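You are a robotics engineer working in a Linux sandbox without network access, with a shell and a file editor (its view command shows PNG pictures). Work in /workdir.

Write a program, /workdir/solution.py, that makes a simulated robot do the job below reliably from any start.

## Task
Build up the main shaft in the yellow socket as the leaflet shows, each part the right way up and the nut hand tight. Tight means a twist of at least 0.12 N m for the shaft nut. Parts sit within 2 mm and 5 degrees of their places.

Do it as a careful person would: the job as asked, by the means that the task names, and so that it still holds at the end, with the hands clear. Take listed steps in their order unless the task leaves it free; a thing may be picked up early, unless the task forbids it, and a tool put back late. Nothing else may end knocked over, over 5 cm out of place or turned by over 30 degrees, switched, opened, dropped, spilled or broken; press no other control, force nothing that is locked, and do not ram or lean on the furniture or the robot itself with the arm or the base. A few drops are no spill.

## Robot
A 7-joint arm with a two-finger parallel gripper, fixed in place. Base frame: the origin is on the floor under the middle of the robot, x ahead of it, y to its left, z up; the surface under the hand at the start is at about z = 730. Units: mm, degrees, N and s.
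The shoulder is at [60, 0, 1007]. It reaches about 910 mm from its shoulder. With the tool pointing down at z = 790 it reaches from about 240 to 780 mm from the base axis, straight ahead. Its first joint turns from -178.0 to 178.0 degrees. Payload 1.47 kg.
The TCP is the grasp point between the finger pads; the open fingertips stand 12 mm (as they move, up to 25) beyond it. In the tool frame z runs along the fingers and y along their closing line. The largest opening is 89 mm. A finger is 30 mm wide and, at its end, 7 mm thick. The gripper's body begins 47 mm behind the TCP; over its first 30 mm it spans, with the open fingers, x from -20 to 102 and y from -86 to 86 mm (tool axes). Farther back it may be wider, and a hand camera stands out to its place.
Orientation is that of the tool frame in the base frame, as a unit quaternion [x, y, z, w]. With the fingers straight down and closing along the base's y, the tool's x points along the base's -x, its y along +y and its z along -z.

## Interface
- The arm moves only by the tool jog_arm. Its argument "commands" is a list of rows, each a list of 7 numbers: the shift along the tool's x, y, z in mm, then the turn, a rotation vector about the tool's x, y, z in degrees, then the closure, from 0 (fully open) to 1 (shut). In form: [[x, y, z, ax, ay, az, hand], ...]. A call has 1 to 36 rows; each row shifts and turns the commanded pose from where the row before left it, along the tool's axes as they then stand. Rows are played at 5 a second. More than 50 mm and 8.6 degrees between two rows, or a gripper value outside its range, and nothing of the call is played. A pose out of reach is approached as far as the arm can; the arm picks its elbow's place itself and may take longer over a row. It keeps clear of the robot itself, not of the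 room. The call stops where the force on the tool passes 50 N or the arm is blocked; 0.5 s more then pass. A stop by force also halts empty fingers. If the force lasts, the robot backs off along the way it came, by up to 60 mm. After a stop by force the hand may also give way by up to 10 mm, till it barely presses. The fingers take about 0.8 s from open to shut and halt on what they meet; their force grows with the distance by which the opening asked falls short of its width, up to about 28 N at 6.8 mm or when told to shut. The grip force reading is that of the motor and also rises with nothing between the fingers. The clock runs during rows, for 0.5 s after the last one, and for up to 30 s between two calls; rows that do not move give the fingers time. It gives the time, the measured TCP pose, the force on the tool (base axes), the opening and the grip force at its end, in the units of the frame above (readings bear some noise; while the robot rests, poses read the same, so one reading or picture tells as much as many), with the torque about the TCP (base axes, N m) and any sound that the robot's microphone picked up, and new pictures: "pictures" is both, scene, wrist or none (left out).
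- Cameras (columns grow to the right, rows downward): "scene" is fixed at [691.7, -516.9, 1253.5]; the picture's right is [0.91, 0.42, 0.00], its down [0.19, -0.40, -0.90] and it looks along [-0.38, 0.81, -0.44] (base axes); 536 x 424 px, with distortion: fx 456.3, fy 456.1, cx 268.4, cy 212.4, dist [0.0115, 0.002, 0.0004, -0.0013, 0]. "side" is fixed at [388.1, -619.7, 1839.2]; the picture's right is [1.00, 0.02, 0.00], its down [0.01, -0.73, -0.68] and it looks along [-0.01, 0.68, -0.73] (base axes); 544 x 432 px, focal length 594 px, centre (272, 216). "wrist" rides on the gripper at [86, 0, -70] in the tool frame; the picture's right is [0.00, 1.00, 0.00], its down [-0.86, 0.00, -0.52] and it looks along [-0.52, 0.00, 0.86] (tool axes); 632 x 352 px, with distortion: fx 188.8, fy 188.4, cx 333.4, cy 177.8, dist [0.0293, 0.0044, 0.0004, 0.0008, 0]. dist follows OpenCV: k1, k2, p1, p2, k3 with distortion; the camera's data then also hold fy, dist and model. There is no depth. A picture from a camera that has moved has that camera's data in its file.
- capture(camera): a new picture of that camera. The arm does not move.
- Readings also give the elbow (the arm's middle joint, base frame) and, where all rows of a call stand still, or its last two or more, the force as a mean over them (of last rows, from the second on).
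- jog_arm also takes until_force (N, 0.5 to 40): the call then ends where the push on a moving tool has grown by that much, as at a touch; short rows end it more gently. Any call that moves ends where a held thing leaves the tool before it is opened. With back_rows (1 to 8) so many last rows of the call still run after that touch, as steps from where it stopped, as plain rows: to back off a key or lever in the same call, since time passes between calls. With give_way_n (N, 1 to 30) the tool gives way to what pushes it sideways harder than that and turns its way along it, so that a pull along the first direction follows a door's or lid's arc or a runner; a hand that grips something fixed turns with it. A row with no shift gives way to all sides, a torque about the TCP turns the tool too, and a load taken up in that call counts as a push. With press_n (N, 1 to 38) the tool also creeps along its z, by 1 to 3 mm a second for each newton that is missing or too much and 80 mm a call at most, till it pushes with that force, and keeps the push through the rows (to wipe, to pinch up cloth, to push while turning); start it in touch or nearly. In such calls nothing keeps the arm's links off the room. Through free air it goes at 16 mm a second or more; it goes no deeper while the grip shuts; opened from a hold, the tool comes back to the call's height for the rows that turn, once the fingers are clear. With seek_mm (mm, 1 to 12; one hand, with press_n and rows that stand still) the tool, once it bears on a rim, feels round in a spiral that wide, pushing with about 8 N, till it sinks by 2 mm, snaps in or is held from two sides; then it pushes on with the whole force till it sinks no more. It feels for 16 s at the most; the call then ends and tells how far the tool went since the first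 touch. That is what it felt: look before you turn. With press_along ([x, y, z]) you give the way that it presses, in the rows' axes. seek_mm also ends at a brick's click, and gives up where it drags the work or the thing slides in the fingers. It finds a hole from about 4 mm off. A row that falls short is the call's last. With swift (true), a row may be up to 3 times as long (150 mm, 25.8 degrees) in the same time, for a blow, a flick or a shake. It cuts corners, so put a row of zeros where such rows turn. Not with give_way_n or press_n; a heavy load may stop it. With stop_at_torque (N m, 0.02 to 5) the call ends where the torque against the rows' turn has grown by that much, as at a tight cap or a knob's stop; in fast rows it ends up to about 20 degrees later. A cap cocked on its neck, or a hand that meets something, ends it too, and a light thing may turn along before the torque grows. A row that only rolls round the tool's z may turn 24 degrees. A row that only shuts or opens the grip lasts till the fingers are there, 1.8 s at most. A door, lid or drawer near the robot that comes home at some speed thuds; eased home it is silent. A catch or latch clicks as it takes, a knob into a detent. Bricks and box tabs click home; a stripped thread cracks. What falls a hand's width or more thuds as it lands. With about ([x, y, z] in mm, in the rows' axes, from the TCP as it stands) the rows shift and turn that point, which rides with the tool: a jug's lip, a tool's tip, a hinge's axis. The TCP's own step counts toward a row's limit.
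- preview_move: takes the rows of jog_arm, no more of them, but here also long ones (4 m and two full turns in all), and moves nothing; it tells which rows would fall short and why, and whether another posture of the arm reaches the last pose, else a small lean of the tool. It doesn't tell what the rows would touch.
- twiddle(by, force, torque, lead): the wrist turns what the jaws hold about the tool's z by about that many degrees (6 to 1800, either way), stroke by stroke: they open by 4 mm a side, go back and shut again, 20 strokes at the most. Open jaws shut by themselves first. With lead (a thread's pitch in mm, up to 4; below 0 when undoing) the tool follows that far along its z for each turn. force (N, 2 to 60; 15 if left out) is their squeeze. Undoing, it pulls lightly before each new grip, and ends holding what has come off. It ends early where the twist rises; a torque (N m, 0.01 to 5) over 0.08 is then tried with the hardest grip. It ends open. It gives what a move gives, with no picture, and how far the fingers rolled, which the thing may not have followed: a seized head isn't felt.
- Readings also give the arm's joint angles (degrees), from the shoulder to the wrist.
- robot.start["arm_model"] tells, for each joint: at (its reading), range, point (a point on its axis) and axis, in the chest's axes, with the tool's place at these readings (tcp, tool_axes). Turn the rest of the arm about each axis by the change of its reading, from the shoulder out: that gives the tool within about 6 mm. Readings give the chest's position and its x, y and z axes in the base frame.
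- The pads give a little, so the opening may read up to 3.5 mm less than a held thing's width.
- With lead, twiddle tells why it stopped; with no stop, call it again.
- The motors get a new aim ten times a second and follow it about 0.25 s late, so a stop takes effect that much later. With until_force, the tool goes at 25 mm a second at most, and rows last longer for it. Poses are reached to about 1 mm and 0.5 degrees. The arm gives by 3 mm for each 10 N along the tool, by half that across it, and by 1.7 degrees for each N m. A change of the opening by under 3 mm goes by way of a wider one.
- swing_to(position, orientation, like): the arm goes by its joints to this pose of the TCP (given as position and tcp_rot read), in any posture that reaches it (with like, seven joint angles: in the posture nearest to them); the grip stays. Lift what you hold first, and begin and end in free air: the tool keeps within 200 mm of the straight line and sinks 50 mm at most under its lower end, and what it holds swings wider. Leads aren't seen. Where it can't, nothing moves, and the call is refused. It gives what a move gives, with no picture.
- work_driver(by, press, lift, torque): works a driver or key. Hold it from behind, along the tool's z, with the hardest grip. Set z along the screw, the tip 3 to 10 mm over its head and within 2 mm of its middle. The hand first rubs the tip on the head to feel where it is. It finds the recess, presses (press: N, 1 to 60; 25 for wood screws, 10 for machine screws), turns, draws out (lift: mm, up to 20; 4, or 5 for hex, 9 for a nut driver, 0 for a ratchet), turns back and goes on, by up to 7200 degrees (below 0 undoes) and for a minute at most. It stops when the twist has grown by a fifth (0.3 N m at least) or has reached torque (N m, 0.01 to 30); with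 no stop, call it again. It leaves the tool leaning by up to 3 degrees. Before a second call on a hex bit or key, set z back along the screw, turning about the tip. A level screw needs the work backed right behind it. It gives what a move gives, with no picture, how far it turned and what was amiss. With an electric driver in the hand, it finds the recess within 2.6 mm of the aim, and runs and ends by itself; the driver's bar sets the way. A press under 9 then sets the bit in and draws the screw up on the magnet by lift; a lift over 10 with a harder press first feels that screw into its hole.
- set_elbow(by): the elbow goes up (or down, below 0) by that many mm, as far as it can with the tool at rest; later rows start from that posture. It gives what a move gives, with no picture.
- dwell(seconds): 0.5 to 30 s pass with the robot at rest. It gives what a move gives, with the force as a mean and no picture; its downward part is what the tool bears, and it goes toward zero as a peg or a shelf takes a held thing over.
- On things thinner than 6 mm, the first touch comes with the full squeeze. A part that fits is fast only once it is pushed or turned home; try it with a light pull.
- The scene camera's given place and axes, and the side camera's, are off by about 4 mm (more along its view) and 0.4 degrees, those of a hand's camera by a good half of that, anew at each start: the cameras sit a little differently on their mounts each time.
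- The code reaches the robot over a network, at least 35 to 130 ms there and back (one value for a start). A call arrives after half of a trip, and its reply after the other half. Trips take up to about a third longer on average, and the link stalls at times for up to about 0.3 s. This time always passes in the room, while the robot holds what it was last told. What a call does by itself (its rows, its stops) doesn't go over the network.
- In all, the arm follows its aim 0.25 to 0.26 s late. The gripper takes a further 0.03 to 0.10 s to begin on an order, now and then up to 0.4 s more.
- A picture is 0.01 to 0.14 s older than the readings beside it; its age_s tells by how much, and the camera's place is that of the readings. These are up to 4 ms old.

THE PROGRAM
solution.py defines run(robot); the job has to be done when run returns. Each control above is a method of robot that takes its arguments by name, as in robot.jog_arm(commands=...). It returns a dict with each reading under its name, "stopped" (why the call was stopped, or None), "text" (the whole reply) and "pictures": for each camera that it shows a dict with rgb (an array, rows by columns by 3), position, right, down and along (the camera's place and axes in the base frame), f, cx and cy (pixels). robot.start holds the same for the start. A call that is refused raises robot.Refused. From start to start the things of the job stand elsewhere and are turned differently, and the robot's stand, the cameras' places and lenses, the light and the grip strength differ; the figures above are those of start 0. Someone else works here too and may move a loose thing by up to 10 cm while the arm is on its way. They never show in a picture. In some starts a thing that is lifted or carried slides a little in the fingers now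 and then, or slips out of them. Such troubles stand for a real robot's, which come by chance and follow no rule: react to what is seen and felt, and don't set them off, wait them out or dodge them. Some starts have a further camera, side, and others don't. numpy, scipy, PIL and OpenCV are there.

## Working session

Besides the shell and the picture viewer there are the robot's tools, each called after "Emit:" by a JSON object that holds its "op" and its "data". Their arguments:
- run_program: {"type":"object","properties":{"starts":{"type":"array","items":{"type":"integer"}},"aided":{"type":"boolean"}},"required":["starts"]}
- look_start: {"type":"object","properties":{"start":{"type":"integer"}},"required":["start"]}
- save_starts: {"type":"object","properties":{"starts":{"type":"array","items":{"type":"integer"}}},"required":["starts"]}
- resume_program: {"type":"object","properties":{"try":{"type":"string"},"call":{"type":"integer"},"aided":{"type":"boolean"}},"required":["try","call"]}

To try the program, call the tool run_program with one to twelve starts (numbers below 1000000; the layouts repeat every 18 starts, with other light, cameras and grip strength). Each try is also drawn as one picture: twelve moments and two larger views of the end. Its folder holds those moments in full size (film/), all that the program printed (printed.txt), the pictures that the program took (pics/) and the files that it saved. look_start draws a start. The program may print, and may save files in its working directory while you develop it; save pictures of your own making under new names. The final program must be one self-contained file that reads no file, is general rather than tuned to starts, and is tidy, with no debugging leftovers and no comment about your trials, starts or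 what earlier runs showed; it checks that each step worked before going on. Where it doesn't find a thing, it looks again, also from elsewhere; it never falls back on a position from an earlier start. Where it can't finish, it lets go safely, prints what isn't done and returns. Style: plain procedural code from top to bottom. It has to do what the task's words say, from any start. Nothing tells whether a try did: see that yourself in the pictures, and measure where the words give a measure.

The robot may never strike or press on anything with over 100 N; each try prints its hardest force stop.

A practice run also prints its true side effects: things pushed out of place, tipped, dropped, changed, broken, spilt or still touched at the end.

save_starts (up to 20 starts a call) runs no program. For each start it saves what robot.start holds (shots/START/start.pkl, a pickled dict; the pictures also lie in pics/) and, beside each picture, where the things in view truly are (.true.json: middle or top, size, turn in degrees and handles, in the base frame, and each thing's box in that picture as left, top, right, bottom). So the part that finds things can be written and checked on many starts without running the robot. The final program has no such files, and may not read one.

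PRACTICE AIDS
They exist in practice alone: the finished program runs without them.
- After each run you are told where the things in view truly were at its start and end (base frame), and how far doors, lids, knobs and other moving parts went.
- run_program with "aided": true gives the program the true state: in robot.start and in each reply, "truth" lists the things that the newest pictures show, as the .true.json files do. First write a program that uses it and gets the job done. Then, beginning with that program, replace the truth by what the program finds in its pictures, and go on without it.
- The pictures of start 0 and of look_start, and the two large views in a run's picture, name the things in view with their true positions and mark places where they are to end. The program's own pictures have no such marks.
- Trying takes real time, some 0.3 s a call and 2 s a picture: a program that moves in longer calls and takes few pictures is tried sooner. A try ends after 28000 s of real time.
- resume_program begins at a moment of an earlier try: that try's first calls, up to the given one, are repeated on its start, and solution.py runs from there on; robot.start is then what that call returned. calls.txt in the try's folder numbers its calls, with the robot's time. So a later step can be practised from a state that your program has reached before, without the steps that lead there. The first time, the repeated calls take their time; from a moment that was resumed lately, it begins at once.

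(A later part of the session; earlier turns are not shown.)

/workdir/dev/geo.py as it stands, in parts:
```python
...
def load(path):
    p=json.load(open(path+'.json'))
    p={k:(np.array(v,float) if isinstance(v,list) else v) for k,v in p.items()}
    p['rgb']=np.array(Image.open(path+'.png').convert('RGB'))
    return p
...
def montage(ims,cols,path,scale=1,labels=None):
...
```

View /workdir/pics/a.png

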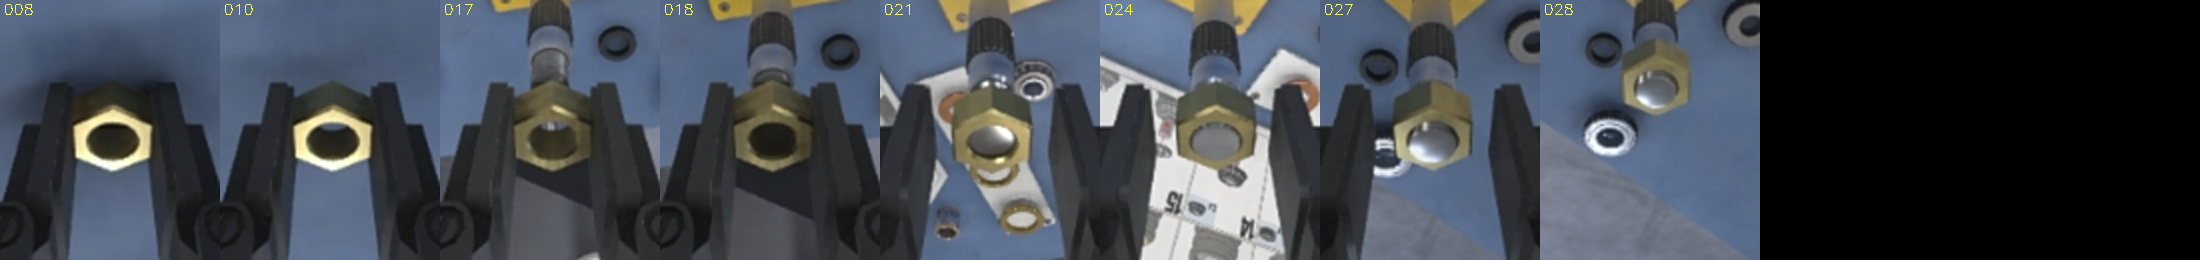

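```bash
cd /workdir; mkdir -p src; cat > src/a_base.py <<'E'
"""Build up the main shaft in the yellow socket, in the order of the leaflet."""
from types import SimpleNamespace

import cv2
import numpy as np
from scipy import ndimage
from scipy.optimize import least_squares, minimize
from scipy.spatial.transform import Rotation

# Lengths are in mm and angles in degrees. Heights count from the bench top.
BENCH_GUESS = 730.0
SHAFT_TOP = 184.0
PLATE = (55.0, 50.0)            # half length and half depth of the yellow plate
PLATE_TOP = 8.0
SCREWS = np.array([[44.0, 39.0], [44.0, -39.0], [-44.0, 39.0], [-44.0, -39.0]])
SCREW_HEIGHT = 9.0
OVER_SHAFT = SHAFT_TOP + 45.0   # a TCP height at which hand and part clear the shaft
OVER_ALL = 310.0                # and one at which they clear the leaflet too
FULL_GAP = 88.8
PALM = 47.0
CAMERA = np.array([86.0, 0.0, -70.0])
FREE_ROWS = 198                 # the fingers never reach above this row of a wrist picture
WRIST_RANGE = 160.0
UP = np.array([0.0, 0.0, 1.0])


class GiveUp(Exception):
    """The job cannot be finished."""


# ---------------------------------------------------------------- moving the arm

def turn(axis, angle):
    return Rotation.from_euler(axis, angle, degrees=True).as_matrix()


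def wrap(angle):
    return (angle + 180.0) % 360.0 - 180.0


def hand_axes(heading, lean=0.0):
    """Fingers down, the camera looking along `heading`; `lean` points the fingers that way."""
    return turn('z', heading) @ turn('y', 180.0 - lean)


def heading_of(axes):
    return np.degrees(np.arctan2(-axes[0, 1], axes[1, 1]))


def bearing(st, point):
    return np.degrees(np.arctan2(point[1] - st.shoulder[1], point[0] - st.shoulder[0]))


def fingertip(gap):
    """How far the fingertips stand beyond the TCP: the fingers swing on 55 mm links."""
    return np.sqrt(55.0 ** 2 - (gap / 2 - 9.0) ** 2) - 30.0


def at_height(st, point, height):
    return np.array([point[0], point[1], st.bench + height])


def take_readings(st, reply, restart=False):
    """Keep the readings, and keep our copy of the commanded pose in step with them."""
    st.reply = reply
    st.pos = np.array(reply['position'], float)
    st.axes = Rotation.from_quat(reply['tcp_rot']).as_matrix()
    st.gap = reply['finger_gap']
    if restart:
        st.aim, st.aim_axes = st.pos.copy(), st.axes
        return
    twist = Rotation.from_matrix(st.axes @ st.aim_axes.T).as_rotvec()
    astray = np.linalg.norm(st.pos - st.aim) > 8.0 or np.linalg.norm(twist) > 0.06
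    share = 1.0 if astray or reply['stopped'] else 0.2
    st.aim = st.aim + share * (st.pos - st.aim)
    st.aim_axes = Rotation.from_rotvec(share * twist).as_matrix() @ st.aim_axes


def play(st, rows, end=None, **options):
    """Play rows; True if they all ran. `end` is the pose that they lead to."""
    for first in range(0, len(rows), 36):
        last = first + 36 >= len(rows)
        chosen = options if last else {k: v for k, v in options.items() if k != 'pictures'}
        reply = st.robot.jog_arm(commands=rows[first:first + 36], **chosen)
        if reply['stopped']:
            break
    if end is not None:
        st.aim, st.aim_axes = end
    take_readings(st, reply)
    return not reply['stopped']


def move(st, poses, step=45.0, rest=0, **options):
    """Go through (position, axes) poses in straight lines; True if the hand got to the last."""
    pos, axes, rows = st.aim, st.aim_axes, []
    for goal, goal_axes in poses:
        goal = np.asarray(goal, float)
        twist = Rotation.from_matrix(axes.T @ goal_axes).as_rotvec(degrees=True)
        count = int(np.ceil(max(np.linalg.norm(goal - pos) / step, np.linalg.norm(twist) / 8.4, 0.5)))
        for _ in range(count):
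            rows.append([*(axes.T @ (goal - pos) / count).tolist(), *(twist / count).tolist(), st.closure])
            axes = axes @ Rotation.from_rotvec(twist / count, degrees=True).as_matrix()
        pos = goal
    rows += [[0.0] * 6 + [st.closure]] * rest
    return play(st, rows, (pos, axes), **options) and np.linalg.norm(st.pos - pos) < 8.0


def shift(st, by, **options):
    return move(st, [(st.aim + by, st.aim_axes)], **options)


def set_gap(st, gap):
    """Choose the opening for the rows to come."""
    st.closure = float(np.clip(1.0 - gap / FULL_GAP, 0.0, 1.0))


def work_fingers(st, gap, **options):
    set_gap(st, gap)
    return play(st, [[0.0] * 6 + [st.closure]] * 2, **options)


def wrist_angle(st, point, heading):
    """The angle that the last joint will have with the hand over `point` at this heading."""
    carried = wrap(bearing(st, point) - bearing(st, st.aim))
    return wrap(st.reply['joint angles'][6] + carried - heading + heading_of(st.aim_axes))


def way_to(st, point, heading, lean=0.0):
    """Poses that lead level to `point`, rolling the way round that the last joint allows."""
    start, start_heading = st.aim, heading_of(st.aim_axes)
    start_lean = np.degrees(np.arcsin(st.aim_axes[2, 0] * -1.0))
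    carried = wrap(bearing(st, point) - bearing(st, start))
    roll = st.reply['joint angles'][6] + carried - wrist_angle(st, point, heading)
    shares = np.linspace(0.0, 1.0, int(abs(roll) // 100) + 2)[1:]
    return [(start + s * (point - start),
             hand_axes(start_heading + s * roll, start_lean + s * (lean - start_lean))) for s in shares]


# ---------------------------------------------------------------- pictures

def calibrated(picture, mount=np.zeros(6)):
    """A picture with its camera's pose, corrected by the error of its mount."""
    left, _, right = np.linalg.svd([picture['right'], picture['down'], picture['along']])
    axes = left @ right
    return SimpleNamespace(
        raw=picture, rgb=np.asarray(picture['rgb'], np.float32),
        pos=np.asarray(picture['position']) + mount[:3] @ axes,
        axes=Rotation.from_rotvec(mount[3:], degrees=True).as_matrix().T @ axes,
        focal=np.array([picture['f'], picture.get('fy', picture['f'])]),
        centre=np.array([picture['cx'], picture['cy']]),
        dist=np.asarray(picture.get('dist', np.zeros(5))))


def wrist_view(st, fresh=False):
    """The wrist picture of the last reply, or a new one."""
    pictures = {} if fresh else st.reply.get('pictures', {})
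    if 'wrist' not in pictures:
        pictures = st.robot.capture(camera='wrist')['pictures']
    return calibrated(pictures['wrist'], st.mount)


def project(view, points):
    seen = (points - view.pos) @ view.axes.T
    depth = np.maximum(seen[..., 2], 1e-3)
    x, y = np.clip(seen[..., 0] / depth, -4, 4), np.clip(seen[..., 1] / depth, -4, 4)
    k1, k2, p1, p2, k3 = view.dist
    r2 = x * x + y * y
    radial = 1 + r2 * (k1 + r2 * (k2 + r2 * k3))
    bent = np.stack([x * radial + 2 * p1 * x * y + p2 * (r2 + 2 * x * x),
                     y * radial + 2 * p2 * x * y + p1 * (r2 + 2 * y * y)], -1)
    return bent * view.focal + view.centre


def sample(view, image, points, rows=None):
    """The image's values at a 2-D array of points in space, and which of them are in view."""
    pixels = project(view, points).astype(np.float32)
    u, v = pixels[..., 0], pixels[..., 1]
    seen = (u >= 0) & (u <= image.shape[1] - 1) & (v >= 0) & (v <= (rows or image.shape[0] - 1))
    return cv2.remap(image, u, v, cv2.INTER_LINEAR, borderMode=cv2.BORDER_REPLICATE), seen


def level_grid(centre, half, cell, axes=np.eye(3)):
    """A level grid of points round `centre`; columns run along the first axis."""
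    a, b = np.meshgrid(np.arange(-half[0], half[0] + 1e-6, cell), np.arange(-half[1], half[1] + 1e-6, cell))
    return centre + a[..., None] * axes[:, 0] + b[..., None] * axes[:, 1]


def tint(rgb):
    """Log ratios of blue to red and of blue to green, which shadows hardly change."""
    logs = np.log(rgb + 8.0)
    return logs[..., 2:] - logs[..., :2]


def disc(radius):
    return cv2.getStructuringElement(cv2.MORPH_ELLIPSE, (2 * radius + 1, 2 * radius + 1))


# ---------------------------------------------------------------- the socket and the camera's mount

def find_plate(view, centre, half, cell):
    """The yellow plate on the blue mat, as (score, centre, direction of its long side), or None."""
    grid = level_grid(centre, half, cell)
    rgb, seen = sample(view, view.rgb, grid)
    colour = tint(rgb)
    yellow = seen & (colour[..., 1] < -0.4) & (abs(colour[..., 0] - colour[..., 1]) < 0.45)
    blue = seen & (colour[..., 0] > 0.28) & (colour[..., 1] > 0.1)
    joined = cv2.morphologyEx(yellow.astype(np.uint8), cv2.MORPH_CLOSE, disc(int(8 / cell)))
    count, labels, stats, _ = cv2.connectedComponentsWithStats(joined)
    best = None
    for k in range(1, count):
        area = stats[k, cv2.CC_STAT_AREA] * cell ** 2
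        if not 3000 < area < 17000:
            continue
        blob = (labels == k).astype(np.uint8)
        around = cv2.dilate(blob, disc(int(24 / cell))) > cv2.dilate(blob, disc(int(8 / cell)))
        middle, sides, angle = cv2.minAreaRect(grid[blob > 0][:, :2].astype(np.float32))
        score = blue[around].mean() * min(area, 9000.0) / 9000.0
        if score > 0.15 and min(sides) > 60 and (best is None or score > best[0]):
            best = score, np.array([*middle, centre[2]]), angle + (90.0 if sides[1] > sides[0] else 0.0)
    return best


def spot_socket(st):
    """Roughly find the socket: in the first pictures, else from higher up with the wrist camera."""
    centre = at_height(st, (300.0, 0.0), PLATE_TOP)
    pictures = list(st.robot.start['pictures'].values())
    for direction in (None, 45.0, 0.0, -45.0, 85.0):
        if direction is not None:
            point = at_height(st, st.shoulder + turn('z', direction)[:, 0] * 340.0, 400.0)
            move(st, way_to(st, point, direction - 180.0), rest=1, pictures='both')
            pictures = list(st.reply['pictures'].values())
        found = [find_plate(calibrated(p), centre, (520, 800), 2.0) for p in pictures]
        found = [f for f in found if f is not None]
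        if found:
            return max(found, key=lambda f: f[0])[1]
    raise GiveUp('the yellow socket was not found')


def find_screws(view, centre, angle):
    """The pixels of those of the plate's screws that show with yellow all round them."""
    found = {}
    for k, screw in enumerate(SCREWS):
        spot = centre + turn('z', angle) @ [*screw, 0.0]
        for reach in (9.0, 7.5, 6.5, 6.5):
            grid = level_grid(spot, (9, 9), 0.25)
            rgb, seen = sample(view, view.rgb, grid)
            yellow = rgb[..., :2].mean(-1) - rgb[..., 2]
            away = np.linalg.norm(grid - spot, axis=-1)
            plain = max(np.percentile(yellow, 70), 1.0)
            weight = np.clip(0.8 - yellow / plain, 0.0, 0.6) * (away < reach) * (yellow > -0.25 * plain) + 1e-9
            spot = (grid * weight[..., None]).sum((0, 1)) / weight.sum()
        rim = yellow[(away > 6.3) & (away < 7.3)]
        if seen.all() and rim.min() > 0.5 * plain and yellow[away < 2.5].mean() < 0.5 * plain:
            found[k] = project(view, spot)
    return found


def fit_mount(st, sightings, centre, angle, height_known):
    """Fit the camera's mount and the plate's pose to the screws seen; gives the misfit in pixels."""
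    def misfit(x):
        screws = x[6:9] + np.c_[SCREWS, np.zeros(4)] @ turn('z', x[9]).T
        out = [x[:3] * 0.03, x[3:6] * 0.1, [(x[8] - centre[2]) * (10.0 if height_known else 0.001)]]
        for picture, pixels in sightings:
            view = calibrated(picture, x[:6])
            out += [project(view, screws[k]) - pixel for k, pixel in pixels.items()]
        return np.concatenate(out)

    fit = least_squares(misfit, np.r_[st.mount, centre, angle], loss='soft_l1', f_scale=0.3)
    st.mount = fit.x[:6]
    return fit.x[6:9], fit.x[9], np.median(abs(fit.fun[7:]))


def measure_socket(st, rough):
    """See the plate from all sides and touch the shaft's tip: this gives the socket's place,
    the bench's height and the error of the wrist camera's mount."""
    set_gap(st, FULL_GAP)
    back = bearing(st, rough) - 180.0
    nearest = np.clip(wrist_angle(st, rough, heading_of(st.aim_axes)), -140.0, 140.0)
    side = 1.0 if nearest > 0 else -1.0
    rise = [(at_height(st, st.aim, max(OVER_ALL, st.aim[2] - st.bench)), st.aim_axes)]
    move(st, rise + way_to(st, at_height(st, rough, OVER_ALL), back - nearest))
    take_readings(st, st.robot.set_elbow(by=300.0))
    centre, angle, sightings = at_height(st, rough, SCREW_HEIGHT), None, []
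    for roll, height, aside in ((140, OVER_ALL, 0), (140, OVER_SHAFT, 0), (50, OVER_SHAFT, 0), (0, OVER_SHAFT, 70),
                                (-50, OVER_SHAFT, 0), (-140, OVER_SHAFT, 0), (-140, OVER_SHAFT, -60)):
        heading = back - side * roll
        point = at_height(st, centre - aside * hand_axes(heading)[:, 0], height)
        move(st, way_to(st, point, heading), rest=1, pictures='wrist')
        view = wrist_view(st)
        plate = find_plate(view, centre, (150, 150), 0.5)
        if plate is None:
            continue
        if len(sightings) < 2:
            _, centre, angle = plate
        pixels = find_screws(view, centre, angle)
        if len(pixels) >= 2:
            sightings.append((view.raw, pixels))
            centre, angle, _ = fit_mount(st, sightings, centre, angle, False)
            st.bench = centre[2] - SCREW_HEIGHT
    if len(sightings) < 4:
        raise GiveUp('the socket could not be measured')

    set_gap(st, 0.0)
    over = at_height(st, centre, SHAFT_TOP + fingertip(0.0) + 14.0)
    move(st, [(at_height(st, centre, OVER_SHAFT + 5.0), st.aim_axes), (over, st.aim_axes)], rest=4)
    if shift(st, -28.0 * UP, step=2.0, until_force=3.0):
        raise GiveUp('no shaft was felt in the socket')
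    st.bench = st.pos[2] - fingertip(0.0) - SHAFT_TOP
    shift(st, 22.0 * UP)
    centre, angle, misfit = fit_mount(st, sightings, at_height(st, centre, SCREW_HEIGHT), angle, True)
    if misfit > 0.5:
        raise GiveUp('the wrist camera could not be calibrated')
    st.socket = at_height(st, centre, 0.0)
    st.frame = turn('z', angle)                  # x to the right along the bench, y away from the robot
    if st.frame[:, 1] @ (st.socket - st.shoulder) < 0:
        st.frame = turn('z', angle + 180.0)


def begin(robot):
    st = SimpleNamespace(robot=robot, bench=BENCH_GUESS, mount=np.zeros(6), closure=0.0,
                         shoulder=np.array(robot.start['arm_model']['point'][0]) + robot.start['chest position'])
    take_readings(st, robot.start, restart=True)
    return st
E
cat > solution.py <<'E'
import sys; sys.path.insert(0,'/workdir/src')
from a_base import *
import pickle,time
def run(robot):
    st=begin(robot)
    rough=spot_socket(st)
    measure_socket(st,rough)
    print('rough',rough.round(0),'socket',st.socket.round(1),'frame',np.degrees(np.arctan2(st.frame[1,1],st.frame[0,1])).round(1),'mount',st.mount.round(2),'q',st.reply['joint angles'],'t',st.reply['clock'],time.process_time())
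    set_gap(st,FULL_GAP)
    hd=np.degrees(np.arctan2(-st.frame[1,1],-st.frame[0,1]))
    views=[]
    for u,v in ((-90,150),(-270,170),(-270,-20),(-90,-20),(90,-20),(270,-20),(270,170),(90,150)):
        p=at_height(st,st.socket+st.frame@[u,v-86,0],OVER_SHAFT+10)
        ok=move(st,way_to(st,p,hd),rest=1,pictures='wrist')
        if not ok: print('short',u,v,st.reply['text'])
        views.append(wrist_view(st).raw)
    print(st.reply['joint angles'])
    pickle.dump(dict(views=views,socket=st.socket,frame=st.frame,mount=st.mount,bench=st.bench),open('survey.pkl','wb'))
E
```

```text
(no output)
```

Emit:
{"op": "run_program", "data": {"starts": [0,1,2,3,4,5,6,12]}}

```text
start 0: the program ran to its end; ended at 46 s after 20 calls; force stops 0; side effects: none; picture: runs/013_start0/film.png
truly, at the start (base frame, mm): 
truly, at the end (base frame, mm): 
rough [395. 325. 738.] socket [394.1 323.  730.1] frame 45.1 mount [-1.39 -2.09  2.55 -0.16  0.4   0.12] q [55.7, -0.3, -11.6, 118.5, -0.1, 62.0, 139.9] t 28.2 5.10153601
[60.2, 14.9, -29.1, 100.0, 7.8, 67.1, -16.3]

start 1: the program ran to its end; ended at 42 s after 20 calls; force stops 0; side effects: none; picture: runs/013_start1/film.png
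truly, at the start (base frame, mm): 
truly, at the end (base frame, mm): 
rough [453. 148. 738.] socket [457.8 151.2 729.9] frame -0.1 mount [-0.66 -0.23  0.12  0.07  0.28  0.05] q [25.1, -8.0, -4.2, 126.9, -0.5, 61.1, 140.6] t 25.5 4.489932162
[38.7, -0.6, -31.2, 117.0, -0.4, 63.5, 7.8]

start 2: the program crashed; ended at 19 s after 9 calls; force stops 0; side effects: none; picture: runs/013_start2/film.png
truly, at the start (base frame, mm): 
truly, at the end (base frame, mm): 
Traceback (most recent call last):
  File "solution.py", line 7, in run
    measure_socket(st,rough)
    ~~~~~~~~~~~~~~^^^^^^^^^^
  File "/workdir/src/a_base.py", line 301, in measure_socket
    raise GiveUp('the socket could not be measured')
a_base.GiveUp: the socket could not be measured

start 3: the program crashed; ended at 19 s after 9 calls; force stops 0; side effects: none; picture: runs/013_start3/film.png
truly, at the start (base frame, mm): 
truly, at the end (base frame, mm): 
Traceback (most recent call last):
  File "solution.py", line 7, in run
    measure_socket(st,rough)
    ~~~~~~~~~~~~~~^^^^^^^^^^
  File "/workdir/src/a_base.py", line 301, in measure_socket
    raise GiveUp('the socket could not be measured')
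a_base.GiveUp: the socket could not be measured

start 4: the program crashed; ended at 19 s after 9 calls; force stops 0; side effects: none; picture: runs/013_start4/film.png
truly, at the start (base frame, mm): 
truly, at the end (base frame, mm): 
Traceback (most recent call last):
  File "solution.py", line 7, in run
    measure_socket(st,rough)
    ~~~~~~~~~~~~~~^^^^^^^^^^
  File "/workdir/src/a_base.py", line 301, in measure_socket
    raise GiveUp('the socket could not be measured')
a_base.GiveUp: the socket could not be measured

start 5: the program crashed; ended at 19 s after 9 calls; force stops 0; side effects: none; picture: runs/013_start5/film.png
truly, at the start (base frame, mm): 
truly, at the end (base frame, mm): 
Traceback (most recent call last):
  File "solution.py", line 7, in run
    measure_socket(st,rough)
    ~~~~~~~~~~~~~~^^^^^^^^^^
  File "/workdir/src/a_base.py", line 301, in measure_socket
    raise GiveUp('the socket could not be measured')
a_base.GiveUp: the socket could not be measured

start 6: the program crashed; ended at 18 s after 9 calls; force stops 0; side effects: none; picture: runs/013_start6/film.png
truly, at the start (base frame, mm): 
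truly, at the end (base frame, mm): 
Traceback (most recent call last):
  File "solution.py", line 7, in run
    measure_socket(st,rough)
    ~~~~~~~~~~~~~~^^^^^^^^^^
  File "/workdir/src/a_base.py", line 301, in measure_socket
    raise GiveUp('the socket could not be measured')
a_base.GiveUp: the socket could not be measured

start 12: the program ran to its end; ended at 42 s after 20 calls; force stops 0; side effects: none; picture: runs/013_start12/film.png
truly, at the start (base frame, mm): 
truly, at the end (base frame, mm): 
rough [ 461. -111.  738.] socket [ 458.2 -100.6  729.9] frame 0.1 mount [-2.72 -1.21  1.49 -0.32  0.21 -0.08] q [-24.3, -11.0, 9.7, 129.8, 1.9, 60.8, -140.4] t 25.8 4.143938163
[-12.9, 5.3, -9.9, 110.3, 0.9, 64.2, -23.4]
```

```bash
cd /workdir/dev; cat > t6.py <<'E'
import sys; sys.path.insert(0,'../src')
from a_base import *
from geo import load,montage
import glob,pickle
ims=[]
for s in (2,3,4,5,6):
    S=pickle.load(open(f'../shots/{s}/start.pkl','rb'))
    f=[find_plate(calibrated(p),np.array([300,0,738.]),(520,800),2.) for p in S['pictures'].values()]
    print(s,f); c=max([x for x in f if x],key=lambda x:x[0])[1]
    for fn in sorted(glob.glob(f'../runs/013_start{s}/pics/*wrist.png'))[1:5:2]:
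        v=calibrated(load(fn[:-4])); pl=find_plate(v,c,(150,150),.5); print(pl, pl and find_screws(v,pl[1],pl[2]).keys())
        ims.append(sample(v,v.rgb,level_grid(c,(90,90),.5))[0].astype(np.uint8)[::-1])
montage(ims,5,'../pics/a.png')
E
python3 t6.py
```

```text
2 [(np.float64(0.571924922382162), array([457.00003052, 366.        , 738.        ]), 45.0), None, (np.float64(0.6260710194730813), array([472.50006104, 390.50003052, 738.        ]), 135.0)]
None None
None None
3 [(np.float64(0.5943706260185985), array([348.00003052, 360.00003052, 738.        ]), 135.0), None, (np.float64(0.5231602679602679), array([363.5, 359.5, 738. ]), 135.0)]
None None
None None
4 [(np.float64(0.6472716256524982), array([486.50006104, 276.50003052, 738.        ]), 45.0), (np.float64(0.2096989247311828), array([498.00003052, 290.        , 738.        ]), 135.0), (np.float64(0.5059775999999999), array([487.00006104, 278.00003052, 738.        ]), 45.0)]
None None
None None
5 [None, (np.float64(0.31979589977220957), array([466.00006104, 257.        , 738.        ]), 135.0), None]
(np.float64(0.33537678842552965), array([468.23175049, 255.75357056, 738.        ]), 135.27948760986328) dict_keys([0, 1, 2])
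(np.float64(0.42268948338229523), array([466.92987061, 250.36657715, 738.        ]), 134.63035583496094) dict_keys([0, 1, 3])
6 [(np.float64(0.4762830793509888), array([455., -47., 738.]), 90.0), None, (np.float64(0.33225525846702314), array([462., -40., 738.]), 0.0)]
None None
None None
```

View /workdir/pics/a.png

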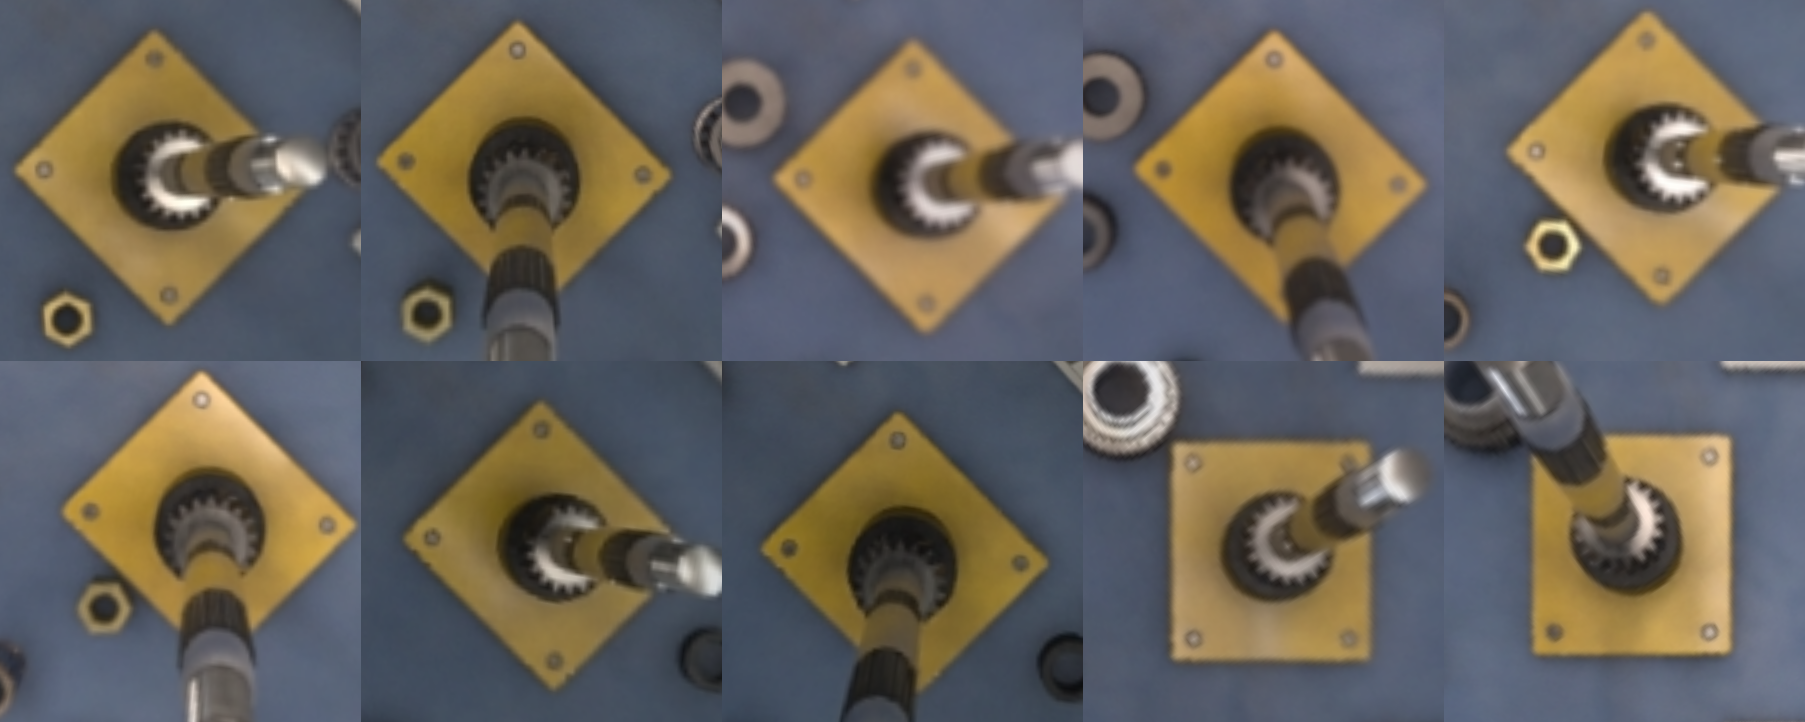

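```bash
cd /workdir; python3 - <<'E'
import re
s=open('src/a_base.py').read()
a=s.index('def find_plate'); b=s.index('def spot_socket')
s=s[:a]+'''def find_plate(view, centre, half, cell, angles):
    """The best match for a yellow plate on a blue mat: (score, centre, direction of its long side)."""
    def mean_over(image, grow):
        size = tuple(int((side + grow) / cell) * 2 + 1 for side in PLATE)
        return cv2.blur(image, size), size[0] * size[1]

    colour = cv2.GaussianBlur(tint(view.rgb), (0, 0), 0.7)
    yellow = (colour[..., 1] < -0.33) & (colour[..., 0] < colour[..., 1] + 0.15) & (colour[..., 0] > colour[..., 1] - 0.55)
    blue = (colour[..., 0] > 0.1) & (colour[..., 1] > 0.05)
    marks = np.dstack([yellow, blue]).astype(np.float32)
    best = (-1.0, centre, 0.0)
    for angle in angles:
        grid = level_grid(centre, (half, half), cell, turn('z', angle))
        values, seen = sample(view, marks, grid)
        (inside, _), (near, near_area), (wide, wide_area) = (mean_over(values * seen[..., None], g) for g in (0, 4, 20))
        around = (wide * wide_area - near * near_area) / (wide_area - near_area)
        score = (inside[..., 0] - around[..., 0]) * np.minimum(around[..., 1] * 2.0, 1.0)
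        peak = np.unravel_index(score.argmax(), score.shape)
        if score[peak] > best[0]:
            best = (score[peak], grid[peak], angle)
    return best


'''+s[b:]
s=s.replace('''        found = [find_plate(calibrated(p), centre, (520, 800), 2.0) for p in pictures]
        found = [f for f in found if f is not None]
        if found:
            return max(found, key=lambda f: f[0])[1]
''','''        found = [find_plate(calibrated(p), centre, 700, 4.0, range(0, 90, 15)) for p in pictures]
        score, place, _ = max(found, key=lambda f: f[0])
        if score > 0.35:
            return place
''')
s=s.replace('''        plate = find_plate(view, centre, (150, 150), 0.5)
        if plate is None:
            continue
        if len(sightings) < 2:
            _, centre, angle = plate
''','''        if len(sightings) < 2:
            _, centre, angle = find_plate(view, centre, 140, 1.0, np.arange(0, 180, 3.0))
''')
s=s.replace("centre = at_height(st, (300.0, 0.0), PLATE_TOP)","centre = at_height(st, (350.0, 0.0), PLATE_TOP)")
open('src/a_base.py','w').write(s)
E
cd dev; cat > t6.py <<'E'
import sys; sys.path.insert(0,'../src')
from a_base import *
from geo import load,montage
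import glob,pickle,time
for s in range(18):
    S=pickle.load(open(f'../shots/{s}/start.pkl','rb'))
    V=[calibrated(p) for p in S['pictures'].values()]
    f=[find_plate(v,np.array([350,0,738.]),700,4.,range(0,90,15)) for v in V]
    c=max(f,key=lambda x:x[0])[1]
    out=[]
    for v,x in zip(V,f):
        rgb,seen=sample(v,v.rgb,level_grid(c,(130,130),2)); t=tint(rgb); y=t[55:75,45:85].reshape(-1,2); y=y[y[:,1]<np.percentile(y[:,1],30)]
        out.append(f"{x[0]:.2f} {np.linalg.norm(x[1]-c):4.0f} mat{np.median(t,(0,1)).round(2)} y{np.median(y,0).round(1)}")
    print(s,c[:2].round(),' | '.join(out))
    for fn in sorted(glob.glob(f'../runs/013_start{s}/pics/*wrist.png'))[1:8]:
        v=calibrated(load(fn[:-4])); pl=find_plate(v,c,140,1.,np.arange(0,180,3.)); print('  ',round(pl[0],2),pl[2], len(find_screws(v,pl[1],pl[2])),end=';')
    print()
E
python3 t6.py | grep -v '^$'
```

```text
0 [401. 311.] 0.66    0 mat[0.36 0.21] y[-1.2 -1. ] | 0.64   17 mat[0.34 0.19] y[-0.8 -0.6] | 0.63   13 mat[0.34 0.21] y[-1.2 -1. ]
   0.67 135.0 3;   0.69 135.0 3;   0.72 135.0 3;   0.62 135.0 4;   0.69 135.0 3;   0.68 135.0 3;   0.69 135.0 3;
1 [452. 151.] 0.61   22 mat[0.09 0.07] y[-1.  -0.8] | 0.65    0 mat[0.33 0.18] y[-0.9 -0.8] | 0.63    7 mat[0.33 0.2 ] y[-0.9 -0.7]
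   0.73 90.0 2;   0.74 90.0 4;   0.74 90.0 3;   0.62 90.0 4;   0.73 90.0 3;   0.61 90.0 3;   0.62 90.0 2;
2 [460. 393.] 0.65   22 mat[0.19 0.11] y[-1.  -0.8] | 0.68    0 mat[0.22 0.13] y[-0.9 -0.7] | 0.64   11 mat[0.33 0.18] y[-1.3 -1.1]
   0.7 135.0 3;   0.74 135.0 3;   0.75 135.0 3;   0.66 135.0 4;   0.72 135.0 3;   0.71 135.0 3;   0.7 135.0 3;
3 [356. 356.] 0.64    6 mat[0.29 0.2 ] y[-1.2 -1. ] | 0.65    0 mat[0.23 0.17] y[-1.  -0.8] | 0.62    8 mat[0.29 0.19] y[-1.1 -0.9]
   0.6 135.0 1;   0.63 135.0 3;   0.73 135.0 3;   0.64 135.0 4;   0.7 135.0 3;   0.69 135.0 2;   0.7 135.0 2;
4 [489. 286.] 0.65    0 mat[0.29 0.17] y[-1.4 -1.2] | 0.60   12 mat[0.22 0.15] y[-1.2 -1. ] | 0.61    9 mat[0.27 0.16] y[-1.1 -0.9]
   0.66 135.0 3;   0.68 135.0 3;   0.7 135.0 3;   0.61 135.0 3;   0.66 135.0 4;   0.71 135.0 4;   0.74 135.0 3;
5 [463. 255.] 0.67    9 mat[0.21 0.13] y[-1.4 -1.2] | 0.69    0 mat[0.26 0.14] y[-0.8 -0.6] | 0.66    6 mat[0.21 0.12] y[-1.2 -0.9]
   0.7 135.0 3;   0.71 135.0 3;   0.73 135.0 3;   0.61 135.0 4;   0.68 135.0 3;   0.72 135.0 3;   0.71 135.0 3;
6 [454. -52.] 0.68    0 mat[0.22 0.15] y[-1.1 -0.9] | 0.66    0 mat[0.24 0.16] y[-0.6 -0.4] | 0.57    6 mat[0.53 0.25] y[-0.4 -0.4]
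   0.61 90.0 2;   0.69 90.0 3;   0.63 90.0 3;   0.6 90.0 4;   0.73 90.0 3;   0.65 90.0 3;   0.58 90.0 3;
7 [353. 371.] 0.68   11 mat[0.25 0.15] y[-1.4 -1.2] | 0.70    0 mat[0.12 0.08] y[-1.4 -1.2] | 0.67   18 mat[0.23 0.14] y[-0.9 -0.7]
8 [384. 475.] 0.59   20 mat[0.35 0.23] y[-1.1 -0.9] | 0.59   13 mat[0.53 0.28] y[-0.9 -0.8] | 0.62    0 mat[0.34 0.21] y[-1.2 -1. ]
9 [492. 366.] 0.69    0 mat[0.37 0.23] y[-1.4 -1.2] | 0.66    4 mat[0.34 0.2 ] y[-1.2 -1. ] | 0.65   10 mat[0.35 0.22] y[-0.7 -0.6]
10 [450.  40.] 0.66   25 mat[0.2  0.13] y[-0.8 -0.6] | 0.55   13 mat[0.25 0.16] y[-0.6 -0.4] | 0.67    0 mat[0.15 0.14] y[-1.3 -1. ]
11 [486. 300.] 0.64    0 mat[0.29 0.18] y[-1.3 -1.1] | 0.57   13 mat[0.25 0.17] y[-0.8 -0.6] | 0.63   16 mat[0.32 0.2 ] y[-1.  -0.8]
12 [ 462. -104.] 0.68    0 mat[0.37 0.2 ] y[-1.1 -1. ] | 0.59   10 mat[0.3  0.16] y[-0.6 -0.4] | 0.66    9 mat[0.28 0.17] y[-1.  -0.8]
   0.65 90.0 2;   0.73 90.0 4;   0.6 90.0 3;   0.59 90.0 4;   0.74 90.0 3;   0.71 90.0 3;   0.68 90.0 3;
13 [356. 356.] 0.67    6 mat[0.25 0.15] y[-1.1 -0.9] | 0.68    0 mat[0.28 0.16] y[-0.9 -0.7] | 0.64    4 mat[0.34 0.19] y[-1.2 -1. ]
14 [344. 362.] 0.66    0 mat[0.24 0.16] y[-1.4 -1.2] | 0.48    9 mat[0.28 0.17] y[-0.7 -0.6] | 0.65   14 mat[0.31 0.19] y[-1.  -0.8]
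15 [453. 259.] 0.63    9 mat[0.13 0.09] y[-1.2 -1. ] | 0.65    0 mat[0.19 0.13] y[-1.1 -0.9] | 0.61   11 mat[0.32 0.19] y[-1.1 -0.9]
16 [ 454. -112.] 0.67    0 mat[0.23 0.14] y[-1.2 -1. ] | 0.66   13 mat[0.19 0.13] y[-0.7 -0.4] | 0.66   16 mat[0.22 0.13] y[-0.9 -0.7]
17 [475. 391.] 0.66    0 mat[0.22 0.15] y[-1.3 -1.1] | 0.64   15 mat[0.15 0.11] y[-0.7 -0.5] | 0.64   10 mat[0.27 0.17] y[-1.2 -1. ]
```

```bash
cd /workdir; sed -i 's/colour\[..., 1\] < -0.33/colour[..., 1] < -0.28/; s/blue = (colour\[..., 0\] > 0.1) & (colour\[..., 1\] > 0.05)/blue = (colour > 0.02).all(-1)/' src/a_base.py; grep -n "blue =" src/a_base.py
```

```text
208:    blue = (colour > 0.02).all(-1)
```

Emit:
{"op": "run_program", "data": {"starts": [2,3,4,5,6,7,8,9,10,11]}}

```text
start 2: the program ran to its end; ended at 47 s after 20 calls; force stops 0; side effects: none; picture: runs/014_start2/film.png
truly, at the start (base frame, mm): 
truly, at the end (base frame, mm): 
rough [463. 390. 738.] socket [465.9 394.2 730. ] frame 45.2 mount [ 0.69  0.63  2.71 -0.16  0.24 -0.08] q [69.3, 20.8, -29.8, 94.1, 10.8, 68.0, 133.1] t 28.8 6.8273177
short -270 170 clock: 35.5
position: [342.9, 630.2, 967.6]
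tcp_rot: [0.923, 0.385, -0.001, -0.002]
wrist_force: [-0.1, 0.4, 0.6]
moment: [0.04, -0.01, -0.01]
finger_gap: 88.6
gripper_force: 0.0
joint angles: [66.1, 63.4, -2.0, 18.8, 2.0, 97.7, 20.1]
elbow: [174.4, 258.5, 1090.7]
out of reach, approached as far as the arm can: row 5 (row 5: the arm is stretched; short by 17.0 mm and 0.0 degrees)
joints allow a turn about the tool's z of: [160.0, -200.0]
chest position: [0.0, 0.1, 1007.1]
chest axes: [[1.0, 0.0001, 0.0], [-0.0001, 1.0, 0.0], [0.0, 0.0, 1.0]]
short 270 170 clock: 44.7
position: [703.1, 252.2, 967.4]
tcp_rot: [0.923, 0.384, 0.001, 0.001]
wrist_force: [-0.2, 0.0, 0.6]
moment: [0.01, -0.04, -0.01]
finger_gap: 88.6
gripper_force: 0.1
joint angles: [26.4, 59.8, -20.3, 26.8, 17.4, 94.7, -27.8]
elbow: [315.8, 109.3, 1110.6]
out of reach, approached as far as the arm can: row 5 (row 5: the arm is stretched; short by 18.0 mm and 0.0 degrees)
joints allow a turn about the tool's z of: [200.0, -150.0]
chest position: [0.0, 0.1, 1007.1]
chest axes: [[1.0, 0.0, 0.0], [0.0, 1.0, 0.0], [0.0, 0.0, 1.0]]
[46.7, 35.5, -16.3, 68.2, 9.5, 77.6, -14.0]

start 3: the program ran to its end; ended at 48 s after 20 calls; force stops 0; side effects: none; picture: runs/014_start3/film.png
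truly, at the start (base frame, mm): 
truly, at the end (base frame, mm): 
rough [356. 356. 738.] socket [359. 360. 730.] frame 44.9 mount [ 0.45  2.49  1.3   0.06  0.31 -0.02] q [70.1, 0.1, -19.8, 118.1, 0.0, 61.6, 140.0] t 29.9 7.698293503
[77.3, 15.2, -41.8, 101.9, 11.0, 67.0, -12.8]

start 4: the program ran to its end; ended at 46 s after 20 calls; force stops 0; side effects: none; picture: runs/014_start4/film.png
truly, at the start (base frame, mm): 
truly, at the end (base frame, mm): 
rough [489. 286. 738.] socket [501.6 288.3 730. ] frame 45.1 mount [ 0.17 -2.02  1.56 -0.23  0.08  0.12] q [70.6, 14.6, -41.3, 103.9, 10.5, 65.4, 131.9] t 27.6 5.907293267
short 270 170 clock: 43.8
position: [736.3, 142.0, 967.8]
tcp_rot: [0.923, 0.385, 0.002, -0.001]
wrist_force: [0.5, 0.0, -0.2]
moment: [0.01, 0.04, 0.02]
finger_gap: 88.9
gripper_force: 0.1
joint angles: [18.6, 61.5, -30.8, 25.1, 27.1, 96.3, -39.3]
elbow: [332.7, 64.3, 1106.5]
out of reach, approached as far as the arm can: row 5 (row 5: the arm is stretched; short by 23.0 mm and 0.0 degrees)
joints allow a turn about the tool's z of: [210.0, -140.0]
chest position: [0.0, -0.1, 1006.9]
chest axes: [[1.0, 0.0, 0.0], [0.0, 1.0, 0.0], [0.0, 0.0, 1.0]]
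[54.0, 34.3, -39.8, 77.1, 21.6, 76.3, -30.9]

start 5: the program ran to its end; ended at 44 s after 20 calls; force stops 0; side effects: none; picture: runs/014_start5/film.png
truly, at the start (base frame, mm): 
truly, at the end (base frame, mm): 
rough [466. 257. 738.] socket [465.3 253.3 730.1] frame 45.1 mount [-3.06 -1.21 -7.15  0.02  0.22 -0.26] q [32.7, 1.8, -0.8, 115.9, 0.0, 62.3, 139.6] t 25.7 6.266852508
[37.6, 18.4, -15.4, 94.0, 5.2, 68.3, -23.9]

start 6: the program ran to its end; ended at 44 s after 20 calls; force stops 0; side effects: none; picture: runs/014_start6/film.png
truly, at the start (base frame, mm): 
truly, at the end (base frame, mm): 
rough [454. -52. 738.] socket [457.4 -49.9 730.1] frame -0.0 mount [ 1.54 -0.39 -1.76 -0.13  0.03  0.18] q [0.5, -12.7, -7.2, 131.4, -1.9, 61.3, -138.2] t 26.5 6.899153536
[9.3, 2.4, -26.5, 114.2, 1.0, 63.6, -17.5]

start 7: the program ran to its end; ended at 46 s after 20 calls; force stops 0; side effects: none; picture: runs/014_start7/film.png
truly, at the start (base frame, mm): 
truly, at the end (base frame, mm): 
rough [350. 373. 738.] socket [358.9 360.  730. ] frame 44.9 mount [-2.64  1.86 -4.33  0.17 -0.26  0.49] q [54.9, 0.1, -4.5, 117.9, 0.0, 62.0, 138.3] t 28.0 8.144365198
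[59.0, 11.9, -20.8, 102.8, 4.6, 66.0, -8.4]

start 8: the program ran to its end; ended at 45 s after 20 calls; force stops 0; side effects: none; picture: runs/014_start8/film.png
truly, at the start (base frame, mm): 
truly, at the end (base frame, mm): 
rough [384. 475. 738.] socket [393.8 464.6 730. ] frame 45.0 mount [-1.23  1.04  0.55  0.05  0.02  0.05] q [89.2, 25.8, -43.1, 91.6, 18.4, 69.9, 126.8] t 26.8 6.568699369
short -270 170 clock: 32.4
position: [322.0, 639.3, 968.4]
tcp_rot: [0.924, 0.383, -0.001, -0.002]
wrist_force: [0.1, 0.6, 0.1]
moment: [0.0, 0.01, -0.03]
finger_gap: 88.9
gripper_force: 0.1
joint angles: [69.9, 61.2, -11.0, 23.2, 9.9, 96.0, 20.6]
elbow: [166.4, 258.3, 1101.2]
out of reach, approached as far as the arm can: row 3 (row 3: the arm is stretched; short by 25.0 mm and 0.0 degrees)
joints allow a turn about the tool's z of: [160.0, -200.0]
chest position: [0.2, 0.1, 1007.1]
chest axes: [[1.0, 0.0001, 0.0], [-0.0001, 1.0, 0.0], [0.0, 0.0, 1.0]]
[61.0, 33.8, -23.4, 72.2, 13.2, 76.5, -7.0]

start 9: the program ran to its end; ended at 46 s after 20 calls; force stops 0; side effects: none; picture: runs/014_start9/film.png
truly, at the start (base frame, mm): 
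truly, at the end (base frame, mm): 
rough [494. 365. 738.] socket [500.5 358.5 730.1] frame 45.0 mount [-0.45  0.5  -3.52 -0.15 -0.08  0.12] q [86.1, 32.3, -60.8, 91.8, 29.1, 73.3, 120.5] t 27.5 7.032683048
short 270 170 clock: 44.1
position: [721.3, 198.2, 967.8]
tcp_rot: [0.924, 0.382, 0.001, 0.0]
wrist_force: [0.8, 0.0, -0.2]
moment: [-0.02, 0.02, 0.03]
finger_gap: 88.8
gripper_force: 0.1
joint angles: [22.9, 61.6, -29.1, 24.4, 25.6, 96.6, -33.6]
elbow: [324.3, 86.8, 1103.9]
out of reach, approached as far as the arm can: row 5 (row 5: the arm is stretched; short by 41.0 mm and 0.0 degrees)
joints allow a turn about the tool's z of: [210.0, -140.0]
chest position: [-0.0, -0.1, 1006.9]
chest axes: [[1.0, 0.0, 0.0], [0.0, 1.0, 0.0], [0.0, 0.0, 1.0]]
[49.7, 40.2, -30.1, 64.1, 19.1, 80.1, -22.5]

start 10: the program ran to its end; ended at 44 s after 20 calls; force stops 0; side effects: none; picture: runs/014_start10/film.png
truly, at the start (base frame, mm): 
truly, at the end (base frame, mm): 
rough [450.  40. 738.] socket [457.8  51.  730.1] frame -0.1 mount [-1.04  0.75  3.54  0.08  0.19  0.2 ] q [-4.9, -12.9, 11.4, 131.4, 3.0, 61.3, 138.8] t 27.6 7.414558028
[14.9, -1.1, -19.4, 117.8, -0.5, 63.2, -4.2]

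start 11: the program ran to its end; ended at 45 s after 20 calls; force stops 0; side effects: none; picture: runs/014_start11/film.png
truly, at the start (base frame, mm): 
truly, at the end (base frame, mm): 
rough [486. 300. 738.] socket [500.4 288.8 730.1] frame 44.9 mount [-1.95  0.03  1.14 -0.35  0.11  0.18] q [57.7, 12.5, -26.8, 104.2, 6.1, 64.8, 133.7] t 27.7 6.667178992
short 270 170 clock: 43.3
position: [734.9, 141.6, 968.1]
tcp_rot: [0.925, 0.381, -0.001, 0.0]
wrist_force: [0.2, 0.1, -0.5]
moment: [0.01, 0.03, -0.01]
finger_gap: 88.8
gripper_force: 0.1
joint angles: [16.3, 62.6, -23.3, 21.4, 20.7, 97.6, -37.0]
elbow: [335.6, 60.9, 1099.3]
out of reach, approached as far as the arm can: row 5 (row 5: the arm is stretched; short by 22.0 mm and 0.0 degrees)
joints allow a turn about the tool's z of: [210.0, -140.0]
chest position: [-0.1, 0.0, 1006.8]
chest axes: [[1.0, 0.0, 0.0], [0.0, 1.0, 0.0], [0.0, 0.0, 1.0]]
[38.1, 29.8, -16.1, 77.1, 8.2, 74.4, -23.1]
```

Emit:
{"op": "run_program", "data": {"starts": [13,14,15,16,17]}}

```text
start 13: the program ran to its end; ended at 44 s after 20 calls; force stops 0; side effects: none; picture: runs/015_start13/film.png
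truly, at the start (base frame, mm): 
truly, at the end (base frame, mm): 
rough [356. 356. 738.] socket [358.8 359.9 729.9] frame 45.0 mount [-1.14 -1.05  0.85 -0.21  0.31  0.25] q [63.1, 0.2, -12.7, 117.9, -0.1, 61.9, 140.2] t 27.2 6.054397399
[67.2, 13.3, -30.2, 102.1, 7.2, 66.5, -10.1]

start 14: the program ran to its end; ended at 45 s after 20 calls; force stops 0; side effects: none; picture: runs/015_start14/film.png
truly, at the start (base frame, mm): 
truly, at the end (base frame, mm): 
rough [347. 359. 738.] socket [358.5 359.  730. ] frame 44.9 mount [-1.59 -1.07 -0.45 -0.19  0.26  0.26] q [51.5, 0.0, -1.4, 118.1, 0.1, 61.9, 138.8] t 27.3 6.582373239
[56.1, 11.9, -17.9, 102.5, 4.1, 66.2, -8.1]

start 15: the program ran to its end; ended at 46 s after 20 calls; force stops 0; side effects: none; picture: runs/015_start15/film.png
truly, at the start (base frame, mm): 
truly, at the end (base frame, mm): 
rough [453. 259. 738.] socket [465.7 253.1 730. ] frame 44.9 mount [ 0.3  -0.59 -4.57  0.03  0.05  0.03] q [57.5, 2.6, -26.0, 115.3, 1.3, 62.6, 137.5] t 28.5 6.981486361
[58.9, 22.9, -41.5, 92.9, 15.9, 70.1, -30.8]

start 16: the program ran to its end; ended at 46 s after 20 calls; force stops 0; side effects: none; picture: runs/015_start16/film.png
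truly, at the start (base frame, mm): 
truly, at the end (base frame, mm): 
rough [ 458. -100.  738.] socket [458.  -99.4 729.9] frame 0.1 mount [-2.01 -0.08  1.85 -0.14  0.41  0.14] q [-7.7, -10.6, -5.8, 129.3, -1.2, 61.3, 141.0] t 28.6 7.323012136
[22.2, 7.7, -46.7, 110.0, 6.2, 64.8, -26.9]

start 17: the program ran to its end; ended at 46 s after 20 calls; force stops 0; side effects: none; picture: runs/015_start17/film.png
truly, at the start (base frame, mm): 
truly, at the end (base frame, mm): 
rough [463. 396. 738.] socket [465.4 395.6 729.9] frame 45.1 mount [ 3.07  0.46  2.87 -0.1   0.04  0.01] q [68.2, 21.0, -28.5, 93.6, 10.7, 68.2, 132.6] t 28.1 7.364828553
short -270 170 clock: 34.7
position: [343.7, 630.5, 969.1]
tcp_rot: [0.923, 0.384, 0.004, -0.001]
wrist_force: [-0.7, 0.6, -1.0]
moment: [0.01, -0.01, 0.01]
finger_gap: 88.8
gripper_force: 0.0
joint angles: [66.1, 63.5, -1.8, 18.5, 1.4, 97.7, 20.3]
elbow: [177.1, 261.4, 1091.1]
out of reach, approached as far as the arm can: row 5 (row 5: the arm is stretched; short by 21.0 mm and 0.0 degrees)
joints allow a turn about the tool's z of: [160.0, -200.0]
chest position: [-0.1, 0.0, 1007.0]
chest axes: [[1.0, 0.0001, 0.0], [-0.0001, 1.0, 0.0], [0.0, 0.0, 1.0]]
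short 270 170 clock: 44.2
position: [702.3, 252.1, 968.5]
tcp_rot: [0.924, 0.384, -0.001, 0.0]
wrist_force: [1.0, -0.7, -0.5]
moment: [-0.01, -0.03, -0.02]
finger_gap: 88.8
gripper_force: 0.0
joint angles: [24.8, 62.8, -18.8, 20.6, 16.8, 97.7, -26.8]
elbow: [324.8, 101.1, 1095.2]
out of reach, approached as far as the arm can: row 5 (row 5: the arm is stretched; short by 17.0 mm and 0.0 degrees)
joints allow a turn about the tool's z of: [200.0, -150.0]
chest position: [-0.1, 0.0, 1007.0]
chest axes: [[1.0, 0.0, 0.0], [0.0, 1.0, 0.0], [0.0, 0.0, 1.0]]
[44.8, 35.8, -13.5, 67.4, 8.1, 77.8, -13.2]
```

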